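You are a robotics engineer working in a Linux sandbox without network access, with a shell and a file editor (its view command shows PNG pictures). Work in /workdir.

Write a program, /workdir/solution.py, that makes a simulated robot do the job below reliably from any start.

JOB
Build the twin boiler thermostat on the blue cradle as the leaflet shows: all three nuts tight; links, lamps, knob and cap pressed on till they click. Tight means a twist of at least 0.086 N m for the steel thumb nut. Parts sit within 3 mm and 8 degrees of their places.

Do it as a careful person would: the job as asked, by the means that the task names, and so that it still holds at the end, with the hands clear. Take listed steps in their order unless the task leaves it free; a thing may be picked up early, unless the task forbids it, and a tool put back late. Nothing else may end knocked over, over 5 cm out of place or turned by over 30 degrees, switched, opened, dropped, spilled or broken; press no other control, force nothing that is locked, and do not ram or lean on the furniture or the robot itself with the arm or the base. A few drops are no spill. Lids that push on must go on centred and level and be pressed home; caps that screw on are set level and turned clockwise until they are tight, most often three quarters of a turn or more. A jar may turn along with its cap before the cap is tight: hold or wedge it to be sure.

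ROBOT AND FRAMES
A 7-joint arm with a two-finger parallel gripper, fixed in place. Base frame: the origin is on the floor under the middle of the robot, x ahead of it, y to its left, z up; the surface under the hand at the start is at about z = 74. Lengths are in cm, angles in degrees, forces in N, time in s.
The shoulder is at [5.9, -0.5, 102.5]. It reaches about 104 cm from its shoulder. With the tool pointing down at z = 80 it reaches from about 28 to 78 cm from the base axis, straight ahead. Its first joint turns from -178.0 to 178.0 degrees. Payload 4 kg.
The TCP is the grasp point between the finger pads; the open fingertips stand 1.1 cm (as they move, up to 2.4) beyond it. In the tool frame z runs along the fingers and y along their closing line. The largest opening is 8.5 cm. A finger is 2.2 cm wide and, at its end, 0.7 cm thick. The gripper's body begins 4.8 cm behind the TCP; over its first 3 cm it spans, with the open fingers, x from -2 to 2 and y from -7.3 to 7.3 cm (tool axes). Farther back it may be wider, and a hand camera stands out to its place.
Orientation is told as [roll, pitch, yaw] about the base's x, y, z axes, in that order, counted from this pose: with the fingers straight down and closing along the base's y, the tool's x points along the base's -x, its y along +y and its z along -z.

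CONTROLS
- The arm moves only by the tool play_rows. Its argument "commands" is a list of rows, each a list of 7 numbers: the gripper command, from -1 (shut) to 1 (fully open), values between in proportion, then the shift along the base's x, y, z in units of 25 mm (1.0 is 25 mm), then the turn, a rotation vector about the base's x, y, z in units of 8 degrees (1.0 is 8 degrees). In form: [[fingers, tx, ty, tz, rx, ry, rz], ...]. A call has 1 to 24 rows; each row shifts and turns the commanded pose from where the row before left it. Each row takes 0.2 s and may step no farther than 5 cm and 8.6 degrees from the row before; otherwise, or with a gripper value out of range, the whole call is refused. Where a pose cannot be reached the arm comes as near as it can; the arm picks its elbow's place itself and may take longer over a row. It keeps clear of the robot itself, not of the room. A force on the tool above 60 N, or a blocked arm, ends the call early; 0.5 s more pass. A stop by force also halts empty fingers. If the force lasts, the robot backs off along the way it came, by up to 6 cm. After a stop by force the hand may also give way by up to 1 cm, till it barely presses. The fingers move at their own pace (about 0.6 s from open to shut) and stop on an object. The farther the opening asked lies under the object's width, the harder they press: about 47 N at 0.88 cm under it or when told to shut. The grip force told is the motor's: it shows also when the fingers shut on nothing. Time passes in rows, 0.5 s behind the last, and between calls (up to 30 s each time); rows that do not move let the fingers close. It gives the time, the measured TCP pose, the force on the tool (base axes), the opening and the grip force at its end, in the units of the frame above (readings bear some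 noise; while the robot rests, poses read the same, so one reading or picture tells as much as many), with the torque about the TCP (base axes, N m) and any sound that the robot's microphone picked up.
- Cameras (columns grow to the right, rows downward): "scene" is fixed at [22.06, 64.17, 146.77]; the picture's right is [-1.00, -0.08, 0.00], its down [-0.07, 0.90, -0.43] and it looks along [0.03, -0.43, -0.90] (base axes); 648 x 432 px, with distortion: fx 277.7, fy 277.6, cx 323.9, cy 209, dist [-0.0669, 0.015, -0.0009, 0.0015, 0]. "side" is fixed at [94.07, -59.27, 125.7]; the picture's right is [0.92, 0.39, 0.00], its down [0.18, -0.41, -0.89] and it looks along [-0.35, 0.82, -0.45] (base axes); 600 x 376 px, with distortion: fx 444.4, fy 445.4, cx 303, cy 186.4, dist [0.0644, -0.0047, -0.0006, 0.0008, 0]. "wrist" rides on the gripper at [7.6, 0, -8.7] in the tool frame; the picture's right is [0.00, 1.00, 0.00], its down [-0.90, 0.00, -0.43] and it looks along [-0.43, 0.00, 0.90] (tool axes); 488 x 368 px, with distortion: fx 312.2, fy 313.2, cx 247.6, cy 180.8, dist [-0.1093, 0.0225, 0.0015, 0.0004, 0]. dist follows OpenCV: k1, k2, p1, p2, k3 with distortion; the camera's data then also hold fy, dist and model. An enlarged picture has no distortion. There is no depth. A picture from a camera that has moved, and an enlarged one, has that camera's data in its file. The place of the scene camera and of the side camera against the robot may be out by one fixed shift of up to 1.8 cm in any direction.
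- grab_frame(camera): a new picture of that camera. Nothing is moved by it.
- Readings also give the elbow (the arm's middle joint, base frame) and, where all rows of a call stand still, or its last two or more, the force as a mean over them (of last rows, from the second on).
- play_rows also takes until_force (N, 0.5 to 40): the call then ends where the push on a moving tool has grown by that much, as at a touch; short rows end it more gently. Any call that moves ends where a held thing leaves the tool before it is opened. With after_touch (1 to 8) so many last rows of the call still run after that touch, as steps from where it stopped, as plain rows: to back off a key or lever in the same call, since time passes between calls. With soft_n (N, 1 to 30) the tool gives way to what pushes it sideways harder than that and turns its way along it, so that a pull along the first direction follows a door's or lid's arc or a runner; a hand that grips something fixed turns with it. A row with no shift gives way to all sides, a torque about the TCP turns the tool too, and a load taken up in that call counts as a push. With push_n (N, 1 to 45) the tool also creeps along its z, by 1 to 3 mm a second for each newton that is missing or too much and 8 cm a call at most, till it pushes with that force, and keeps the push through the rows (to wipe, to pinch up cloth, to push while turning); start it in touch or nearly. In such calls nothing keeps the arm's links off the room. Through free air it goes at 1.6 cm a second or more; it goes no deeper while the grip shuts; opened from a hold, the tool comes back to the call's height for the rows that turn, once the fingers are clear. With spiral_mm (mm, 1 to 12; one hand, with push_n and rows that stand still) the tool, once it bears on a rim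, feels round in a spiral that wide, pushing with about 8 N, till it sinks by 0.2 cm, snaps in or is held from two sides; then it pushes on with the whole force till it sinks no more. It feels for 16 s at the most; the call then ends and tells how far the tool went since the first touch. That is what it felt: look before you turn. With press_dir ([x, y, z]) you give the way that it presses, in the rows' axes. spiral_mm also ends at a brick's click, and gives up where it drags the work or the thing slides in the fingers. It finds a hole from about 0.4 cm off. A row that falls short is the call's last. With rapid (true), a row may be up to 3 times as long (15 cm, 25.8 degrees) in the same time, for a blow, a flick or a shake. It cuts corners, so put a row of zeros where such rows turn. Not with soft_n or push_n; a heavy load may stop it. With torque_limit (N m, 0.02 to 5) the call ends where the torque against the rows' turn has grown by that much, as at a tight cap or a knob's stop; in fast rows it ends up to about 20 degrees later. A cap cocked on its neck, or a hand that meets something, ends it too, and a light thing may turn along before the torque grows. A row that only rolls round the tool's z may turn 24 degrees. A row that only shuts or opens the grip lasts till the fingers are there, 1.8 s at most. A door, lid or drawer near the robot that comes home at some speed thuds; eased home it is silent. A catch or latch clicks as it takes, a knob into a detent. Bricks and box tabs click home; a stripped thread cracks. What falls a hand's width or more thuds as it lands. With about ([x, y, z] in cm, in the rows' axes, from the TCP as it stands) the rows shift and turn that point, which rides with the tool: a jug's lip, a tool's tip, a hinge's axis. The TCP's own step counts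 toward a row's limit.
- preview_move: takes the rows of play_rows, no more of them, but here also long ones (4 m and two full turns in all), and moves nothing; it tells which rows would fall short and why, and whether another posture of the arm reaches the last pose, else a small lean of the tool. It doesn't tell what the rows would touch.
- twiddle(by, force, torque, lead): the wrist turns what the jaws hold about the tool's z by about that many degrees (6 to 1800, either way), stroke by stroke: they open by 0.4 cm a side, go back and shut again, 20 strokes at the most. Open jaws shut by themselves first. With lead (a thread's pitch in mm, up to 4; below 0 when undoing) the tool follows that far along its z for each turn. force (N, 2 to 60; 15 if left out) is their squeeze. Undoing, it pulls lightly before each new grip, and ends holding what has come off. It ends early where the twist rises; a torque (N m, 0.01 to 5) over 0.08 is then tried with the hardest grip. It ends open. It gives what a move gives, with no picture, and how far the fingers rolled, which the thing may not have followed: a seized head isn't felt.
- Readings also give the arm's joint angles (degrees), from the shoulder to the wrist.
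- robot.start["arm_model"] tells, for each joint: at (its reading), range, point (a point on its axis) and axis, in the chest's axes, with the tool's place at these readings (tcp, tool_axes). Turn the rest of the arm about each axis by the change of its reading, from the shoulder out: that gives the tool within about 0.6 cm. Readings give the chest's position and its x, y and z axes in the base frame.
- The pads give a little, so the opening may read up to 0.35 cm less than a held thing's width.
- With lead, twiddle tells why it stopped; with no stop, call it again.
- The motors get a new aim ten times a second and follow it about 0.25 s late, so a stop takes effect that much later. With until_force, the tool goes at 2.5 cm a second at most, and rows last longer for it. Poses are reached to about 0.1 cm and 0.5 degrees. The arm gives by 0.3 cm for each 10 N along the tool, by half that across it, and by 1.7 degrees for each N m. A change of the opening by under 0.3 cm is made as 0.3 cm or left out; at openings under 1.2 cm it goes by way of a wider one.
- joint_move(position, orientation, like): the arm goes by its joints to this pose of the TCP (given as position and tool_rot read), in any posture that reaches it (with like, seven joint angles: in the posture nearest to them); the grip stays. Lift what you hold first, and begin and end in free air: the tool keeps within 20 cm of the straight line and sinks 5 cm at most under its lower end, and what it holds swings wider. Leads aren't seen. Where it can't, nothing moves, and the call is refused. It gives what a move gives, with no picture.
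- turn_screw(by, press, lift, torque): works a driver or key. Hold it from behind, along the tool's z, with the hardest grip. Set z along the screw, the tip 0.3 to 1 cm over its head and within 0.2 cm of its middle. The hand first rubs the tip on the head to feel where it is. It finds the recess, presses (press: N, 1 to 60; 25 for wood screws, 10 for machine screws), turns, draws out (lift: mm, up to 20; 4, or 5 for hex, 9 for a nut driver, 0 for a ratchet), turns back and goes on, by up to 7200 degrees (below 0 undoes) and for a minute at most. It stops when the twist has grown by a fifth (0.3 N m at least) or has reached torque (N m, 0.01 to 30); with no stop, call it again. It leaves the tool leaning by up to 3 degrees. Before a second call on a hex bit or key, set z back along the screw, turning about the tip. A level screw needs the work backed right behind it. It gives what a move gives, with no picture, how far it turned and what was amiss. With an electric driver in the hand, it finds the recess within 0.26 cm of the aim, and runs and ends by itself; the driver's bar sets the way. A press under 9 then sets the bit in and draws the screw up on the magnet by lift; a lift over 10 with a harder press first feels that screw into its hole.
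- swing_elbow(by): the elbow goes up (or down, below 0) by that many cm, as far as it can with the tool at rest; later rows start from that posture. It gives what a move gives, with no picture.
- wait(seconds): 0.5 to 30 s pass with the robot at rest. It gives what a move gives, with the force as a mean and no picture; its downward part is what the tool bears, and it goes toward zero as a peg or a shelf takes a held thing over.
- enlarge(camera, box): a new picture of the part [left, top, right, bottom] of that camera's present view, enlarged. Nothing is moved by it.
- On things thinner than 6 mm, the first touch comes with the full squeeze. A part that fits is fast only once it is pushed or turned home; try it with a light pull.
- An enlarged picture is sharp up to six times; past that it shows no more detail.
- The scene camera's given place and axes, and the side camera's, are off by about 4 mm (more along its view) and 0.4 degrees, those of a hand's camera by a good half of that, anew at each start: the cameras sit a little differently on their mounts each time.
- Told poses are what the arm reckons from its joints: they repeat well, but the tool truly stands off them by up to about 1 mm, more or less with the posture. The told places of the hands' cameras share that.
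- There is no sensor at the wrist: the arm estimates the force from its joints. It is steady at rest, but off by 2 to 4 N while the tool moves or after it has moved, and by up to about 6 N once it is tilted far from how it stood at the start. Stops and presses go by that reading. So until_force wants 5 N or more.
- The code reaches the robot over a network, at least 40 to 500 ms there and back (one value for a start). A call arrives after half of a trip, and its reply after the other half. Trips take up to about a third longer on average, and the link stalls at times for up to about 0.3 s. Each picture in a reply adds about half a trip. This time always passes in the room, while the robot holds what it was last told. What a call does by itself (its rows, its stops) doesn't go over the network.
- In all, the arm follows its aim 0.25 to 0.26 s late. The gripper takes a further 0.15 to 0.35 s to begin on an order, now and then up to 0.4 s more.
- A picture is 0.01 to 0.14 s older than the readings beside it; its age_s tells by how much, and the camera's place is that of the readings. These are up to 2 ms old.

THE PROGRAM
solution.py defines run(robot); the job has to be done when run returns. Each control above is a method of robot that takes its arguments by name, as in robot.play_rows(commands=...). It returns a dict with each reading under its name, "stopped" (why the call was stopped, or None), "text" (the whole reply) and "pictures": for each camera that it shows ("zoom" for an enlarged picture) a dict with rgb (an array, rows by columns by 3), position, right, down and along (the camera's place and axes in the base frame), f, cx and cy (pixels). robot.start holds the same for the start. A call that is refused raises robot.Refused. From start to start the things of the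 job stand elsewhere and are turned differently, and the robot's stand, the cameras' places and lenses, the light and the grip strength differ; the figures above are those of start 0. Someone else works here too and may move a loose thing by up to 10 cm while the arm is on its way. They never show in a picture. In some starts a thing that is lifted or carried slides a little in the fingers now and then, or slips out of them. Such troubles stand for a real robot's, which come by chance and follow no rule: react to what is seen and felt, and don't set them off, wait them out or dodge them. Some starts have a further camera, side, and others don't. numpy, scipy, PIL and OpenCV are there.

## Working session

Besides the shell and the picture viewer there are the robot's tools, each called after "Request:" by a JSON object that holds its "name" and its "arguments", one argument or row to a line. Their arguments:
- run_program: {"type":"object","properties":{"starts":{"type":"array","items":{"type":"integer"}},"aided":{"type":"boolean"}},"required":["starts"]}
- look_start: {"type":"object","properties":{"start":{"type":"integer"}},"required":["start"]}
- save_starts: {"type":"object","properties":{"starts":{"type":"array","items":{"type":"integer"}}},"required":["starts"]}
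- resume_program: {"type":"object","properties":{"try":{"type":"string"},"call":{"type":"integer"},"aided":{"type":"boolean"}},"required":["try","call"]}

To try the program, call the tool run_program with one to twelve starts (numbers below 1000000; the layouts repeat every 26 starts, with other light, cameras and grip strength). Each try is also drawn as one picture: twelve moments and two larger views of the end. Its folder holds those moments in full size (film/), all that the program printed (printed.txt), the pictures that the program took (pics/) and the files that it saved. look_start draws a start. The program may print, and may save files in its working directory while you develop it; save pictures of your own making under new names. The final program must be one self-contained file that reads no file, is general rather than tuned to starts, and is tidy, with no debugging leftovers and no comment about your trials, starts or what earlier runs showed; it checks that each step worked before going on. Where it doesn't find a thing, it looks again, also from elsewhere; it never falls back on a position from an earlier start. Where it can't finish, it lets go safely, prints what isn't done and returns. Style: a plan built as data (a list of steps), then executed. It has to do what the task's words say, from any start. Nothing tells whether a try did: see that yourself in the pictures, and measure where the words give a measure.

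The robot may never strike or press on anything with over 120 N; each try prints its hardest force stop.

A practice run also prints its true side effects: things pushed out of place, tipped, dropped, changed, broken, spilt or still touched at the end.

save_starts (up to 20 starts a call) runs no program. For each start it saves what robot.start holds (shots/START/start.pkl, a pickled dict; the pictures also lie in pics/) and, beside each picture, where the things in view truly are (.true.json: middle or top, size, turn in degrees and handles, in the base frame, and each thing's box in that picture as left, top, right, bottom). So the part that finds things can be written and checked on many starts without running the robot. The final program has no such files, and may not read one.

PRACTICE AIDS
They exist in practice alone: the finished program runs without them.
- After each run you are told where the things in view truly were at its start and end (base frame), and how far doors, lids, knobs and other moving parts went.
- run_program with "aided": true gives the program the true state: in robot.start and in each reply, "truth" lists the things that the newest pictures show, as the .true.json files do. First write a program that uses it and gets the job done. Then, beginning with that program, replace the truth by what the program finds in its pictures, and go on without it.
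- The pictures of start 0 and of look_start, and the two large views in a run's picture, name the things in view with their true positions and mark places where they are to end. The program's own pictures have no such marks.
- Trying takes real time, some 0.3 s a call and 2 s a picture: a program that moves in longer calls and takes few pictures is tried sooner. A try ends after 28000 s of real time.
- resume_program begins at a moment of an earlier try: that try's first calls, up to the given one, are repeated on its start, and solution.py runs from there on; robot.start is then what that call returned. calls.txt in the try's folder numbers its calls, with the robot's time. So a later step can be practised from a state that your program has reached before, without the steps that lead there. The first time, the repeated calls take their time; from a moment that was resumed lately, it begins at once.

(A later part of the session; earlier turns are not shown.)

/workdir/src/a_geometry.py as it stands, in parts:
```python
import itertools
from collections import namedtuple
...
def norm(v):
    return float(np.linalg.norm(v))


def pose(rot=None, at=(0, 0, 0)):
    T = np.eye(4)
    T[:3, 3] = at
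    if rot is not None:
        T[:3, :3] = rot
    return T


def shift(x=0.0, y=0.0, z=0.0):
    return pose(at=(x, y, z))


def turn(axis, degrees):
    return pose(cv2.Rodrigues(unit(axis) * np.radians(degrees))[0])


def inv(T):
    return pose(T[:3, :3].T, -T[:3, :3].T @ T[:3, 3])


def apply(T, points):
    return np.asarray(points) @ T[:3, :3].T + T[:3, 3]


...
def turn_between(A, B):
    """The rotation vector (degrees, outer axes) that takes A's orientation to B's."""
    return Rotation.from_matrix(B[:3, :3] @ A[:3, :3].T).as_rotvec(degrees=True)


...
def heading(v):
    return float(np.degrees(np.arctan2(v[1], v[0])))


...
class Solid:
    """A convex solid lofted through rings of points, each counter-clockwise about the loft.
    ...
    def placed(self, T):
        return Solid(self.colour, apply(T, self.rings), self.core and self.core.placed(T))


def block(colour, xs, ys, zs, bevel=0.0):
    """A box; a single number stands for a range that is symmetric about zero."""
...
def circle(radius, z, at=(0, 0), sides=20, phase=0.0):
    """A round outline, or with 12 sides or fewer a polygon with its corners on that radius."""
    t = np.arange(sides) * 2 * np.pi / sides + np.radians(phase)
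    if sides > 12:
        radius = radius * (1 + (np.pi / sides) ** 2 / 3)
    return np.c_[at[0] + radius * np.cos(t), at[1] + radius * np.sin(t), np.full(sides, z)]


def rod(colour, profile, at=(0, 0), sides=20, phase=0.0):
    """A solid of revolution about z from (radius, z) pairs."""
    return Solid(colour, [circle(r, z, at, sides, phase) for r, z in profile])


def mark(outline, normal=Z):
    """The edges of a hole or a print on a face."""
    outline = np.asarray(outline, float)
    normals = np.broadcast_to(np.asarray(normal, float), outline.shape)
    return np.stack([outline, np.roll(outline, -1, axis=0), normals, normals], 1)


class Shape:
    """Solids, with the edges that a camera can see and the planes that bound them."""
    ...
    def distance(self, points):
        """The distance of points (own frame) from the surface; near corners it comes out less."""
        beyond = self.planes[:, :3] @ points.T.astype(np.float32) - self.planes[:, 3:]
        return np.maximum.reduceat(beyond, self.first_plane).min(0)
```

View /workdir/v.png

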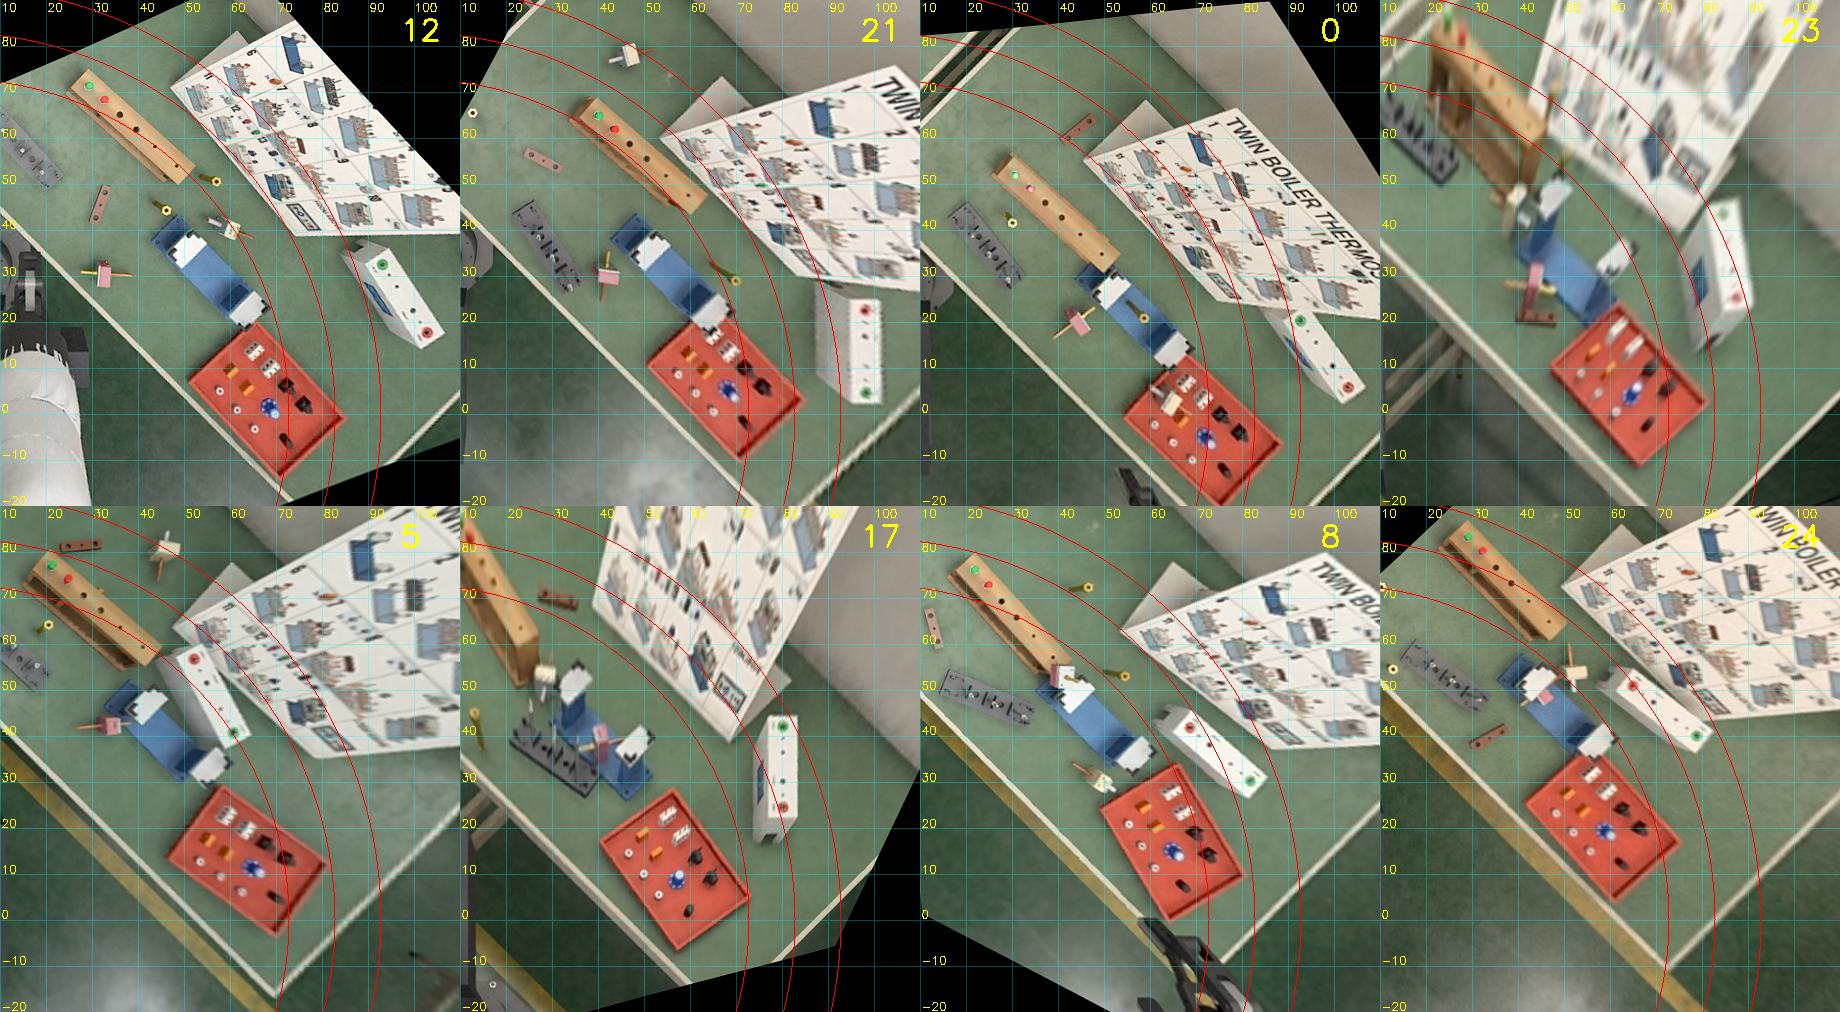

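```bash
cd /workdir; cat > src/b_parts.py <<'E'
# ---------------------------------------------------------------------------------------------
# The things on the bench and the hand. x runs along the cradle, z up from a thing's seat.
# ---------------------------------------------------------------------------------------------
TABLE = 74.0
BOTH = (-1, 1)
CORNERS = list(itertools.product(BOTH, BOTH))


def loft(colour, sections):
    """A solid through rectangles, given with rising z as (z, x range, y range)."""
    return Solid(colour, [block(colour, xs, ys, (z, z + 1)).rings[0] for z, xs, ys in sections])


def fingertip(opening):
    """How far the fingertips stand beyond the TCP."""
    return np.sqrt(5.75 ** 2 - (opening / 2 - 0.57) ** 2) - 3.37


def pads(opening):
    tip = fingertip(opening)
    arc = [(0.61 + 0.49 * np.cos(a), tip - 0.49 + 0.49 * np.sin(a)) for a in np.radians(range(0, 91, 30))]
    face = [(-1.1, tip - 3.75)] + [(-x, z) for x, z in arc] + arc[::-1] + [(1.1, tip - 3.75)]
    pad = Solid("dark", [[(x, opening / 2 + y, z) for x, z in face] for y in (0.02, 0.68)])
    return [pad, pad.placed(turn(Z, 180))]


@functools.lru_cache(maxsize=None)
def hand_shape(opening, with_pads=True):
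    tip, gap = fingertip(opening), opening / 2
    crank = np.radians(33.3) - np.arcsin((gap - 0.57) / 5.75)
    knee, knee_z = 3.76 + 3.17 * np.cos(crank), 3.17 * np.sin(crank) - 8.39
    finger = [loft("black", [(tip - 4.9, 1.1, (gap + 0.2, gap + 3.1)), (tip - 0.65, 0.75, (gap + 0.6, gap + 1.3))]),
              loft("black", [(-9.5, 1.95, (0.7, knee - 0.5)), (knee_z, 1.95, (0.7, knee)),
                             (tip - 3.9, 1.45, (gap + 0.15, gap + 2.7))])]
    return Shape(finger + [s.placed(turn(Z, 180)) for s in finger] + pads(opening) * with_pads + [
        loft("black", [(-10.4, 1.95, 4.2), (-7.2, 1.95, 4.2), (-4.85, 1.9, 1.8)]),
        rod("black", [(4.5, -35), (4.5, -14), (4.0, -10.2)], sides=10),
        block("black", (-5.4, -2.9), 1.7, (-12.3, -8.4)),
        loft("black", [(-13.0, (3, 8), 1.0), (-10.3, (6.2, 10.0), 2.4), (-8.2, (7.7, 8.9), 2.4)]),
        block("white", (0, 8), 4.6, (-17.2, -13.4))])


def cradle_shape():
    solids = [block("blue", 12.02, 4.04, (0, 0.8), 0.12)]
    for s in BOTH:
        solids += [block("blue", (8.0 * s, 9.25 * s), 3.0, (0.7, 5.3)),
                   block("white", (6.68 * s, 10.87 * s), 3.55, (5.25, 6.02))]
    for s, t in CORNERS:
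        solids += [block("black", (10.3 * s, 10.86 * s), (1.57 * t, 3.56 * t), (6.0, 6.7)),
                   block("black", (8.94 * s, 10.4 * s), (2.98 * t, 3.56 * t), (6.0, 6.7))]
    return Shape(solids)


def rack_shape():
    walls = [block("wood", (x - 0.5, x + 0.5), 2.885, (0.4, 5.1)) for x in (-13.9, 0, 13.9)]
    holes = [(-12, 0.51), (-8, 0.51), (-3.6, 0.66), (0.8, 0.66), (5.8, 0.36), (11.6, 0.36)]
    return Shape([block("wood", 14.4, 2.885, (5.0, 6.18)), block("wood", 14.76, 3.55, (0, 0.5))],
                 [mark(circle(r, 6.18, (x, 0))) for x, r in holes], walls)


def tray_shape():
    return Shape([block("red", 14.43, 9.93, (0, 0.4))]
                 + [block("red", 14.43, (9.08 * s, 9.93 * s), (0.3, 1.35)) for s in BOTH]
                 + [block("red", (13.6 * s, 14.43 * s), 9.93, (0.3, 1.35)) for s in BOTH])


def leaflet_shape():
    return Shape([block("white", 21.0, (0, 0.4), (0, 33.0)).placed(turn(X, -22))],
                 faint=[block("white", 21.0, (0.5, 19.0), (0, 0.4))])


def stud(x, radius, shoulder, top):
    return [rod("steel", [(radius, 0.9), (radius, shoulder)], (x, 0), 16),
            rod("steel", [(0.247, shoulder - 0.1), (0.247, top - 0.148), (0.153, top)], (x, 0), 16)]


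def plate_shape():
    low = [block("dark", (x * s - 0.12, x * s + 0.12), 1.5, (0.9, 2.2)) for x in (1.03, 4.77) for s in BOTH]
    for s, t in CORNERS:
        low += [block("dark", (6.54 * s, 8.54 * s), (1.35 * t, 2.11 * t), (0.9, 1.48)),
                block("dark", (8.835 * s, 9.635 * s), (1.24 * t, 1.86 * t), (0.9, 2.4))]
    return Shape([block("dark", 10.17, 2.888, (0, 0.972))] + stud(0, 0.357, 4.4, 6.105)
                 + stud(-5.71, 0.4, 6.2, 7.4) + stud(5.71, 0.4, 6.2, 7.4),
                 [mark(circle(0.683, 0.972, (2.9 * s, 0))) for s in BOTH], low)


def sleeve_shape():
    return Shape([rod("brass", [(0.5, 0), (0.59, 0.12), (0.59, 5.3)]),
                  rod("brass", [(0.993, 5.2), (0.993, 6.04), (0.948, 6.08)], sides=6)],
                 [mark(circle(0.507, 6.08, sides=6))])


def gland_shape():
    round_parts = [rod("black", [(0.56, -0.656), (0.693, -0.506), (0.693, 0)]),
                   rod("black", [(1.158, 0), (1.158, 0.955)], sides=6, phase=30),
                   rod("black", [(0.885, 0.5), (0.885, 1.9), (0.45, 2.05)])]
    return Shape([block("black", 0.148, 1.49, (0, 2.0), 0.05)]
                 + [s.placed(shift(z=1) @ turn(Y, 90)) for s in round_parts])


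def terminal_shape():
    pins = [rod("brass", [(0.2, 1.0), (0.2, 2.49), (0.11, 2.6)], (0, 0.7 * s), 14) for s in BOTH]
    ports = [mark(apply(shift(0.708 * s, y, 0.99) @ turn(Y, 90), circle(0.25, 0, sides=14)), s * X)
             for s in BOTH for y in (-1.1, 0, 1.1)]
    return Shape([block("white", 0.708, 1.806, (0, 1.8), 0.1)] + pins,
                 ports + [mark(circle(0.186, 1.8, (0, 1.5 * s), 14)) for s in BOTH])


def thermostat_shape(colour, stem):
    tabs = [block("brass", (0.35 * s, 0.95 * s), (2.0 * t, 2.42 * t), (0.51, 0.59)) for s, t in CORNERS]
    return Shape([block(colour, 1.7, 2.1, (0, 2.2), 0.11), block("steel", 1.5, 2.15, (2.2, 2.6), 0.04),
                  rod("copper", [(0.18, -4.95), (0.295, -4.8), (0.295, 0.1)], sides=16)] + stem, faint=tabs)


def hood_shape():
    holes = [(-8.2, 0.51), (-5.7, 0.29), (-2.9, 0.38), (2.9, 0.568), (5.7, 0.29), (8.2, 0.51)]
    label = [(-3.9, -2.9, 1.7), (3.9, -2.9, 1.7), (3.9, -2.9, 3.87), (-3.9, -2.9, 3.87)]
    rings = [rod(colour, [(1.14, 5.58), (1.14, 5.602)], (x, 0)) for colour, x in (("green", -8.2), ("red", 8.2))]
    return Shape([block("white", 10.2, 2.9, (0, 5.6))] + rings,
                 [mark(circle(r, 5.602, (x, 0))) for x, r in holes] + [mark(label, -Y)])


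def lamp_shape(colour):
    return Shape([rod(colour, [(0.735, 0.2), (0.735, 1.08), (0.505, 1.32)]), rod("steel", [(0.81, 0), (0.81, 0.24)]),
                  rod("black", [(0.35, -1.0), (0.45, -0.85), (0.45, 0.1)])])


SHAPES = {
    "cradle": cradle_shape(), "rack": rack_shape(), "tray": tray_shape(), "leaflet": leaflet_shape(),
    "plate": plate_shape(), "sleeve": sleeve_shape(), "gland": gland_shape(), "terminal": terminal_shape(),
    "link": Shape([block("orange", 0.553, 1.3, (0, 1.47))]),
    "control": thermostat_shape("pink", [rod("brass", [(0.5, 2), (0.5, 3.42), (0.44, 3.48)]),
                                         rod("brass", [(0.3, 2), (0.3, 5.93), (0.2, 6.05)], sides=16)]),
    "limiter": thermostat_shape("cream", [rod("steel", [(0.5, 2), (0.5, 5.4), (0.44, 5.46)]),
                                          rod("red", [(0.224, 5), (0.224, 5.93)], sides=14)]),
    "bar": Shape([block("brown", 4.4, 1.0, (0, 0.79))],
                 [mark(circle(r, z, (x, 0)), s * Z) for x, r in ((-2.9, 0.574), (0, 0.293), (2.9, 0.574))
                  for z, s in ((0, -1), (0.79, 1))]),
    "nut": Shape([rod("steel", [(0.75, 0), (0.79, 0.04), (0.79, 0.94), (0.75, 0.98)])],
                 [mark(circle(0.28, 0.98, sides=14)), mark(circle(0.28, 0, sides=14), -Z)]),
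    "hood": hood_shape(), "green lamp": lamp_shape("green"), "red lamp": lamp_shape("red"),
    "knob": Shape([rod("blue", [(1.8, 0), (1.8, 0.247)], sides=28), rod("blue", [(1.19, 0.1), (1.19, 1.77), (1.0, 1.93)]),
                   rod("white", [(0.805, 1.91), (0.805, 1.932)])]),
    "cap": Shape([rod("black", [(0.887, 0), (0.887, 1.66), (0.678, 1.88)])], [mark(circle(0.678, 1.88))]),
}
E
cat > src/d_arm.py <<'E'
# ---------------------------------------------------------------------------------------------
# The arm
# ---------------------------------------------------------------------------------------------
UPPER_ARM, FOREARM, HAND = 42.08, 31.44, 30.95
SHOULDER = np.array([6.0, 0.0, 102.5])
DOWN = turn(Y, 180)
OPEN = 8.5


class Trouble(Exception):
    """Something did not go as it should; the step may be tried again."""


def camera_pose(picture):
    axes = np.array([picture["right"], picture["down"], picture["along"]]).T
    return pose(Rotation.from_matrix(axes).as_matrix(), picture["position"])


def tool_pose(reply):
    return pose(Rotation.from_euler("xyz", reply["tool_rot"], degrees=True).as_matrix(), reply["position"]) @ DOWN


def posture(T):
    """The arm's posture, with the elbow straight above, for one tool pose or for many.

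    It gives the wrist's distance from the shoulder, the forearm's heading and pitch, and the
    three angles of the wrist.
    """
    x, y, z = np.moveaxis(T[..., :3, 3] - HAND * T[..., :3, 2] - SHOULDER, -1, 0)
    pan, span = np.arctan2(y, x), np.sqrt(x * x + y * y + z * z)
    bend = np.arccos(np.clip((span ** 2 + FOREARM ** 2 - UPPER_ARM ** 2) / (2 * span * FOREARM), -1, 1))
    pitch = np.arctan2(np.hypot(x, y), z) + bend
    outward = np.cos(pan)[..., None] * T[..., 0, :3] + np.sin(pan)[..., None] * T[..., 1, :3]
    side = np.cos(pan)[..., None] * T[..., 1, :3] - np.sin(pan)[..., None] * T[..., 0, :3]
    under = np.cos(pitch)[..., None] * outward - np.sin(pitch)[..., None] * T[..., 2, :3]
    along = np.sin(pitch)[..., None] * outward + np.cos(pitch)[..., None] * T[..., 2, :3]
    angles = [pan, pitch, np.arctan2(side[..., 2], under[..., 2]), np.arccos(np.clip(along[..., 2], -1, 1)),
              np.arctan2(-along[..., 1], along[..., 0])]
    return span, np.degrees(np.stack(angles, -1))


def orientation(angles):
    pan, pitch, roll, bend, spin = angles
    return (turn(Z, pan) @ turn(Y, pitch) @ turn(Z, roll) @ turn(Y, bend) @ turn(Z, spin + 180))[:3, :3]


def strain(T):
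    """Zero for easy postures, rising toward the arm's limits, and infinite beyond them."""
    span, angles = posture(T)
    roll, bend, spin = np.moveaxis(np.abs(angles[..., 2:]), -1, 0)
    nearness = np.stack([(span - 69) / 4.1, (36 - span) / 6, (roll - 60) / 60, (30 - bend) / 20,
                         (bend - 100) / 12, (spin - 135) / 30]).clip(0)
    return np.where(nearness.max(0) > 1, np.inf, (nearness ** 2).sum(0))


class Arm:
    """Moves the tool along poses, and keeps the last readings."""

    def __init__(self, robot):
        self.robot, self.reply = robot, robot.start
        self.aim, self.opening, self.heard = self.tool, OPEN, ""

    @property
    def tool(self):
        return tool_pose(self.reply)

    @property
    def width(self):
        return self.reply["width"]

    def call(self, control, **arguments):
        self.reply = getattr(self.robot, control)(**arguments)
        return self.reply

    def play(self, rows, **options):
        """Plays rows of (shift, rotation vector), and tells why they were stopped, if they were."""
        fingers = float(np.clip(2 * self.opening / OPEN - 1, -1, 1))
        commands = [[fingers, *(np.asarray(row) / [2.5, 2.5, 2.5, 8, 8, 8]).tolist()] for row in rows]
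        for first in range(0, len(commands), 24):
            if self.call("play_rows", commands=commands[first:first + 24], **options)["stopped"]:
                break
        return self.reply["stopped"]

    def follow(self, poses, stride=3.5, **options):
        rows = []
        for T in poses:
            leg = np.r_[T[:3, 3] - self.aim[:3, 3], turn_between(self.aim, T)]
            count = int(max(norm(leg[:3]) / stride, norm(leg[3:]) / 8)) + 1
            rows += [leg / count] * count
            self.aim = T
        stopped = self.play(rows, **options)
        if stopped or norm(self.tool[:3, 3] - self.aim[:3, 3]) > 0.5 or norm(turn_between(self.tool, self.aim)) > 2:
            self.aim = self.tool
        return stopped

    def grip(self, opening):
        self.opening = max(opening, 0)
        self.play([np.zeros(6)] * 2)
E
sed -i 's/^import itertools/import functools\nimport itertools/' src/a_geometry.py
cat > dev/x4.py <<'E'
import pickle,time
def between(A,B):
    a,b=posture(A)[1],posture(B)[1]
    ca,cb=[np.array([np.hypot(*(T[:3,3]-SHOULDER)[:2]),np.radians(heading(T[:3,3]-SHOULDER)),T[2,3]]) for T in(A,B)]
    n=int(max(norm(A[:3,3]-B[:3,3])/3.5,np.abs(a-b).max()/7.5))+1; out=[]
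    for s in np.linspace(0,1,n+1)[1:]:
        r,az,z=ca+(cb-ca)*s
        out.append(pose(orientation(a+(b-a)*s),[6+r*np.cos(az),r*np.sin(az),z]))
    return out
def run(robot):
    t0=time.time(); arm=Arm(robot); mount=inv(arm.tool)@camera_pose(robot.start['pictures']['wrist']); D=[]; log=open('log.txt','w')
    def shot(box,tag):
        r=arm.call('enlarge',camera='wrist',box=box); p=dict(r['pictures']['zoom']); p.update(tool=arm.tool,width=arm.width,tag=tag,q=r['joint angles']); D.append(p)
    for k,(r,az,lean) in enumerate([(45,5,0),(45,45,0),(45,80,0),(72,80,5),(72,55,5),(72,28,5),(72,2,5)]):
        R=turn(Z,az+180)@turn(Y,25.45+lean)@DOWN
        T=pose(R[:3,:3],np.array([6+r*np.cos(np.radians(az)),r*np.sin(np.radians(az)),118])-R[:3,:3]@mount[:3,3])
        st=arm.follow(between(arm.aim,T))
        print(k,st,np.round(arm.tool[:3,3]-T[:3,3],2),np.round(turn_between(T,arm.tool),2),arm.reply['joint angles'],np.round(posture(T)[1]),strain(T),arm.reply['t'],file=log)
        shot([0,0,488,368],'wide')
        shot([0,10,280,221],'tile'); shot([208,10,488,221],'tile')
        if k==6:
            arm.grip(3); shot([140,195,356,358],'pads')
    pickle.dump(D,open('survey.pkl','wb')); print(round(time.time()-t0),time.strftime('%X'))
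E
cat src/a_geometry.py src/d_arm.py dev/x4.py > solution.py; cat > t.py <<'E'
exec(open('solution.py').read()); exec(open('src/b_parts.py').read())
for r,az,lean in [(45,5,0),(72,80,5)]:
    R=turn(Z,az+180)@turn(Y,25.45+lean)@DOWN
    T=pose(R[:3,:3],np.array([6+r*np.cos(np.radians(az)),r*np.sin(np.radians(az)),118])-R[:3,:3]@[7.57,0,-8.79])
    print(T[:3,3],T[:3,:3]@[-.43,0,.903],posture(T),strain(T),np.abs(orientation(posture(T)[1])-T[:3,:3]).max())
T=tool_pose(dict(position=[57.44,-9.85,100.0],tool_rot=[18.3,-0.1,163.3])); print(posture(T))
T=tool_pose(dict(position=[59.98,26.62,88.83],tool_rot=[0.5,-24.8,-45.3])); print(posture(T))
for k,s in SHAPES.items(): print(k,len(s.planes),np.round(s.low,2),np.round(s.high,2),s.distance(np.array([s.solids[0].points.mean(0)])))
h=hand_shape(3.0); print([round(float(Shape([s]).distance(np.array([s.points.mean(0)]))[0]),2) for s in h.solids],len(h.planes))
E
python3 t.py
```

```text
[ 47.78225421   3.65547358 106.80997082] [-2.32064799e-04 -2.03030391e-05 -1.00015446e+00] (np.float64(43.13754731386507), array([ 5.00000000e+00,  1.08172396e+02, -1.09840614e-14,  4.63776038e+01,
        2.60905075e-14])) 0.0 1.457167719820518e-16
[ 18.14300315  68.86639298 106.58601742] [ 0.01509648  0.08561637 -0.99636887] (np.float64(62.3618424370153), array([ 8.00000000e+01,  9.80396668e+01,  2.03173101e-15,  5.15103332e+01,
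       -6.03528632e-15])) 0.0 3.3306690738754696e-16
(np.float64(60.5772204891912), array([ -0.58743776, 104.3634745 , -17.73560228,  81.39818235,
        19.65892138]))
(np.float64(58.9385230336425), array([ 38.60641602, 119.26113722, -28.51640042,  60.65222326,
       -82.02353967]))
cradle 98 [-12.02  -4.04   0.  ] [12.02  4.04  6.7 ] [-0.4]
rack 30 [-14.76  -3.55   0.  ] [14.76  3.55  6.18] [-0.5899997]
tray 30 [-14.43  -9.93   0.  ] [14.43  9.93  1.35] [-0.2]
leaflet 12 [-21.     0.    -0.15] [21.  19.  30.6] [-0.19999975]
plate 234 [-10.17  -2.89   0.  ] [10.17  2.89  7.4 ] [-0.486]
sleeve 56 [-0.99 -0.86  0.  ] [0.99 0.86 6.08] [-0.58752894]
gland 118 [-0.66 -1.49 -0.  ] [2.05 1.49 2.  ] [-0.148]
terminal 86 [-0.71 -1.81  0.  ] [0.71 1.81 2.6 ] [-0.708]
link 6 [-0.55 -1.3   0.  ] [0.55 1.3  1.47] [-0.553]
control 186 [-1.7  -2.42 -4.95] [1.7  2.42 6.05] [-1.1]
limiter 168 [-1.7  -2.42 -4.95] [1.7  2.42 5.93] [-1.1]
bar 6 [-4.4 -1.   0. ] [4.4  1.   0.79] [-0.395]
nut 62 [-0.8 -0.8  0. ] [0.8  0.8  0.98] [-0.49]
hood 50 [-10.2  -2.9   0. ] [10.2  2.9  5.6] [-2.8]
green lamp 106 [-0.82 -0.82 -1.  ] [0.82 0.82 1.32] [-0.45333338]
red lamp 106 [-0.82 -0.82 -1.  ] [0.82 0.82 1.32] [-0.45333338]
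knob 94 [-1.81 -1.81  0.  ] [1.81 1.81 1.93] [-0.1235]
cap 42 [-0.89 -0.89  0.  ] [0.89 0.89 1.88] [-0.70000005]
[-0.83, -1.85, -0.83, -1.85, -0.33, -0.33, -1.95, -4.28, -1.25, -1.5, -1.9] 110
```

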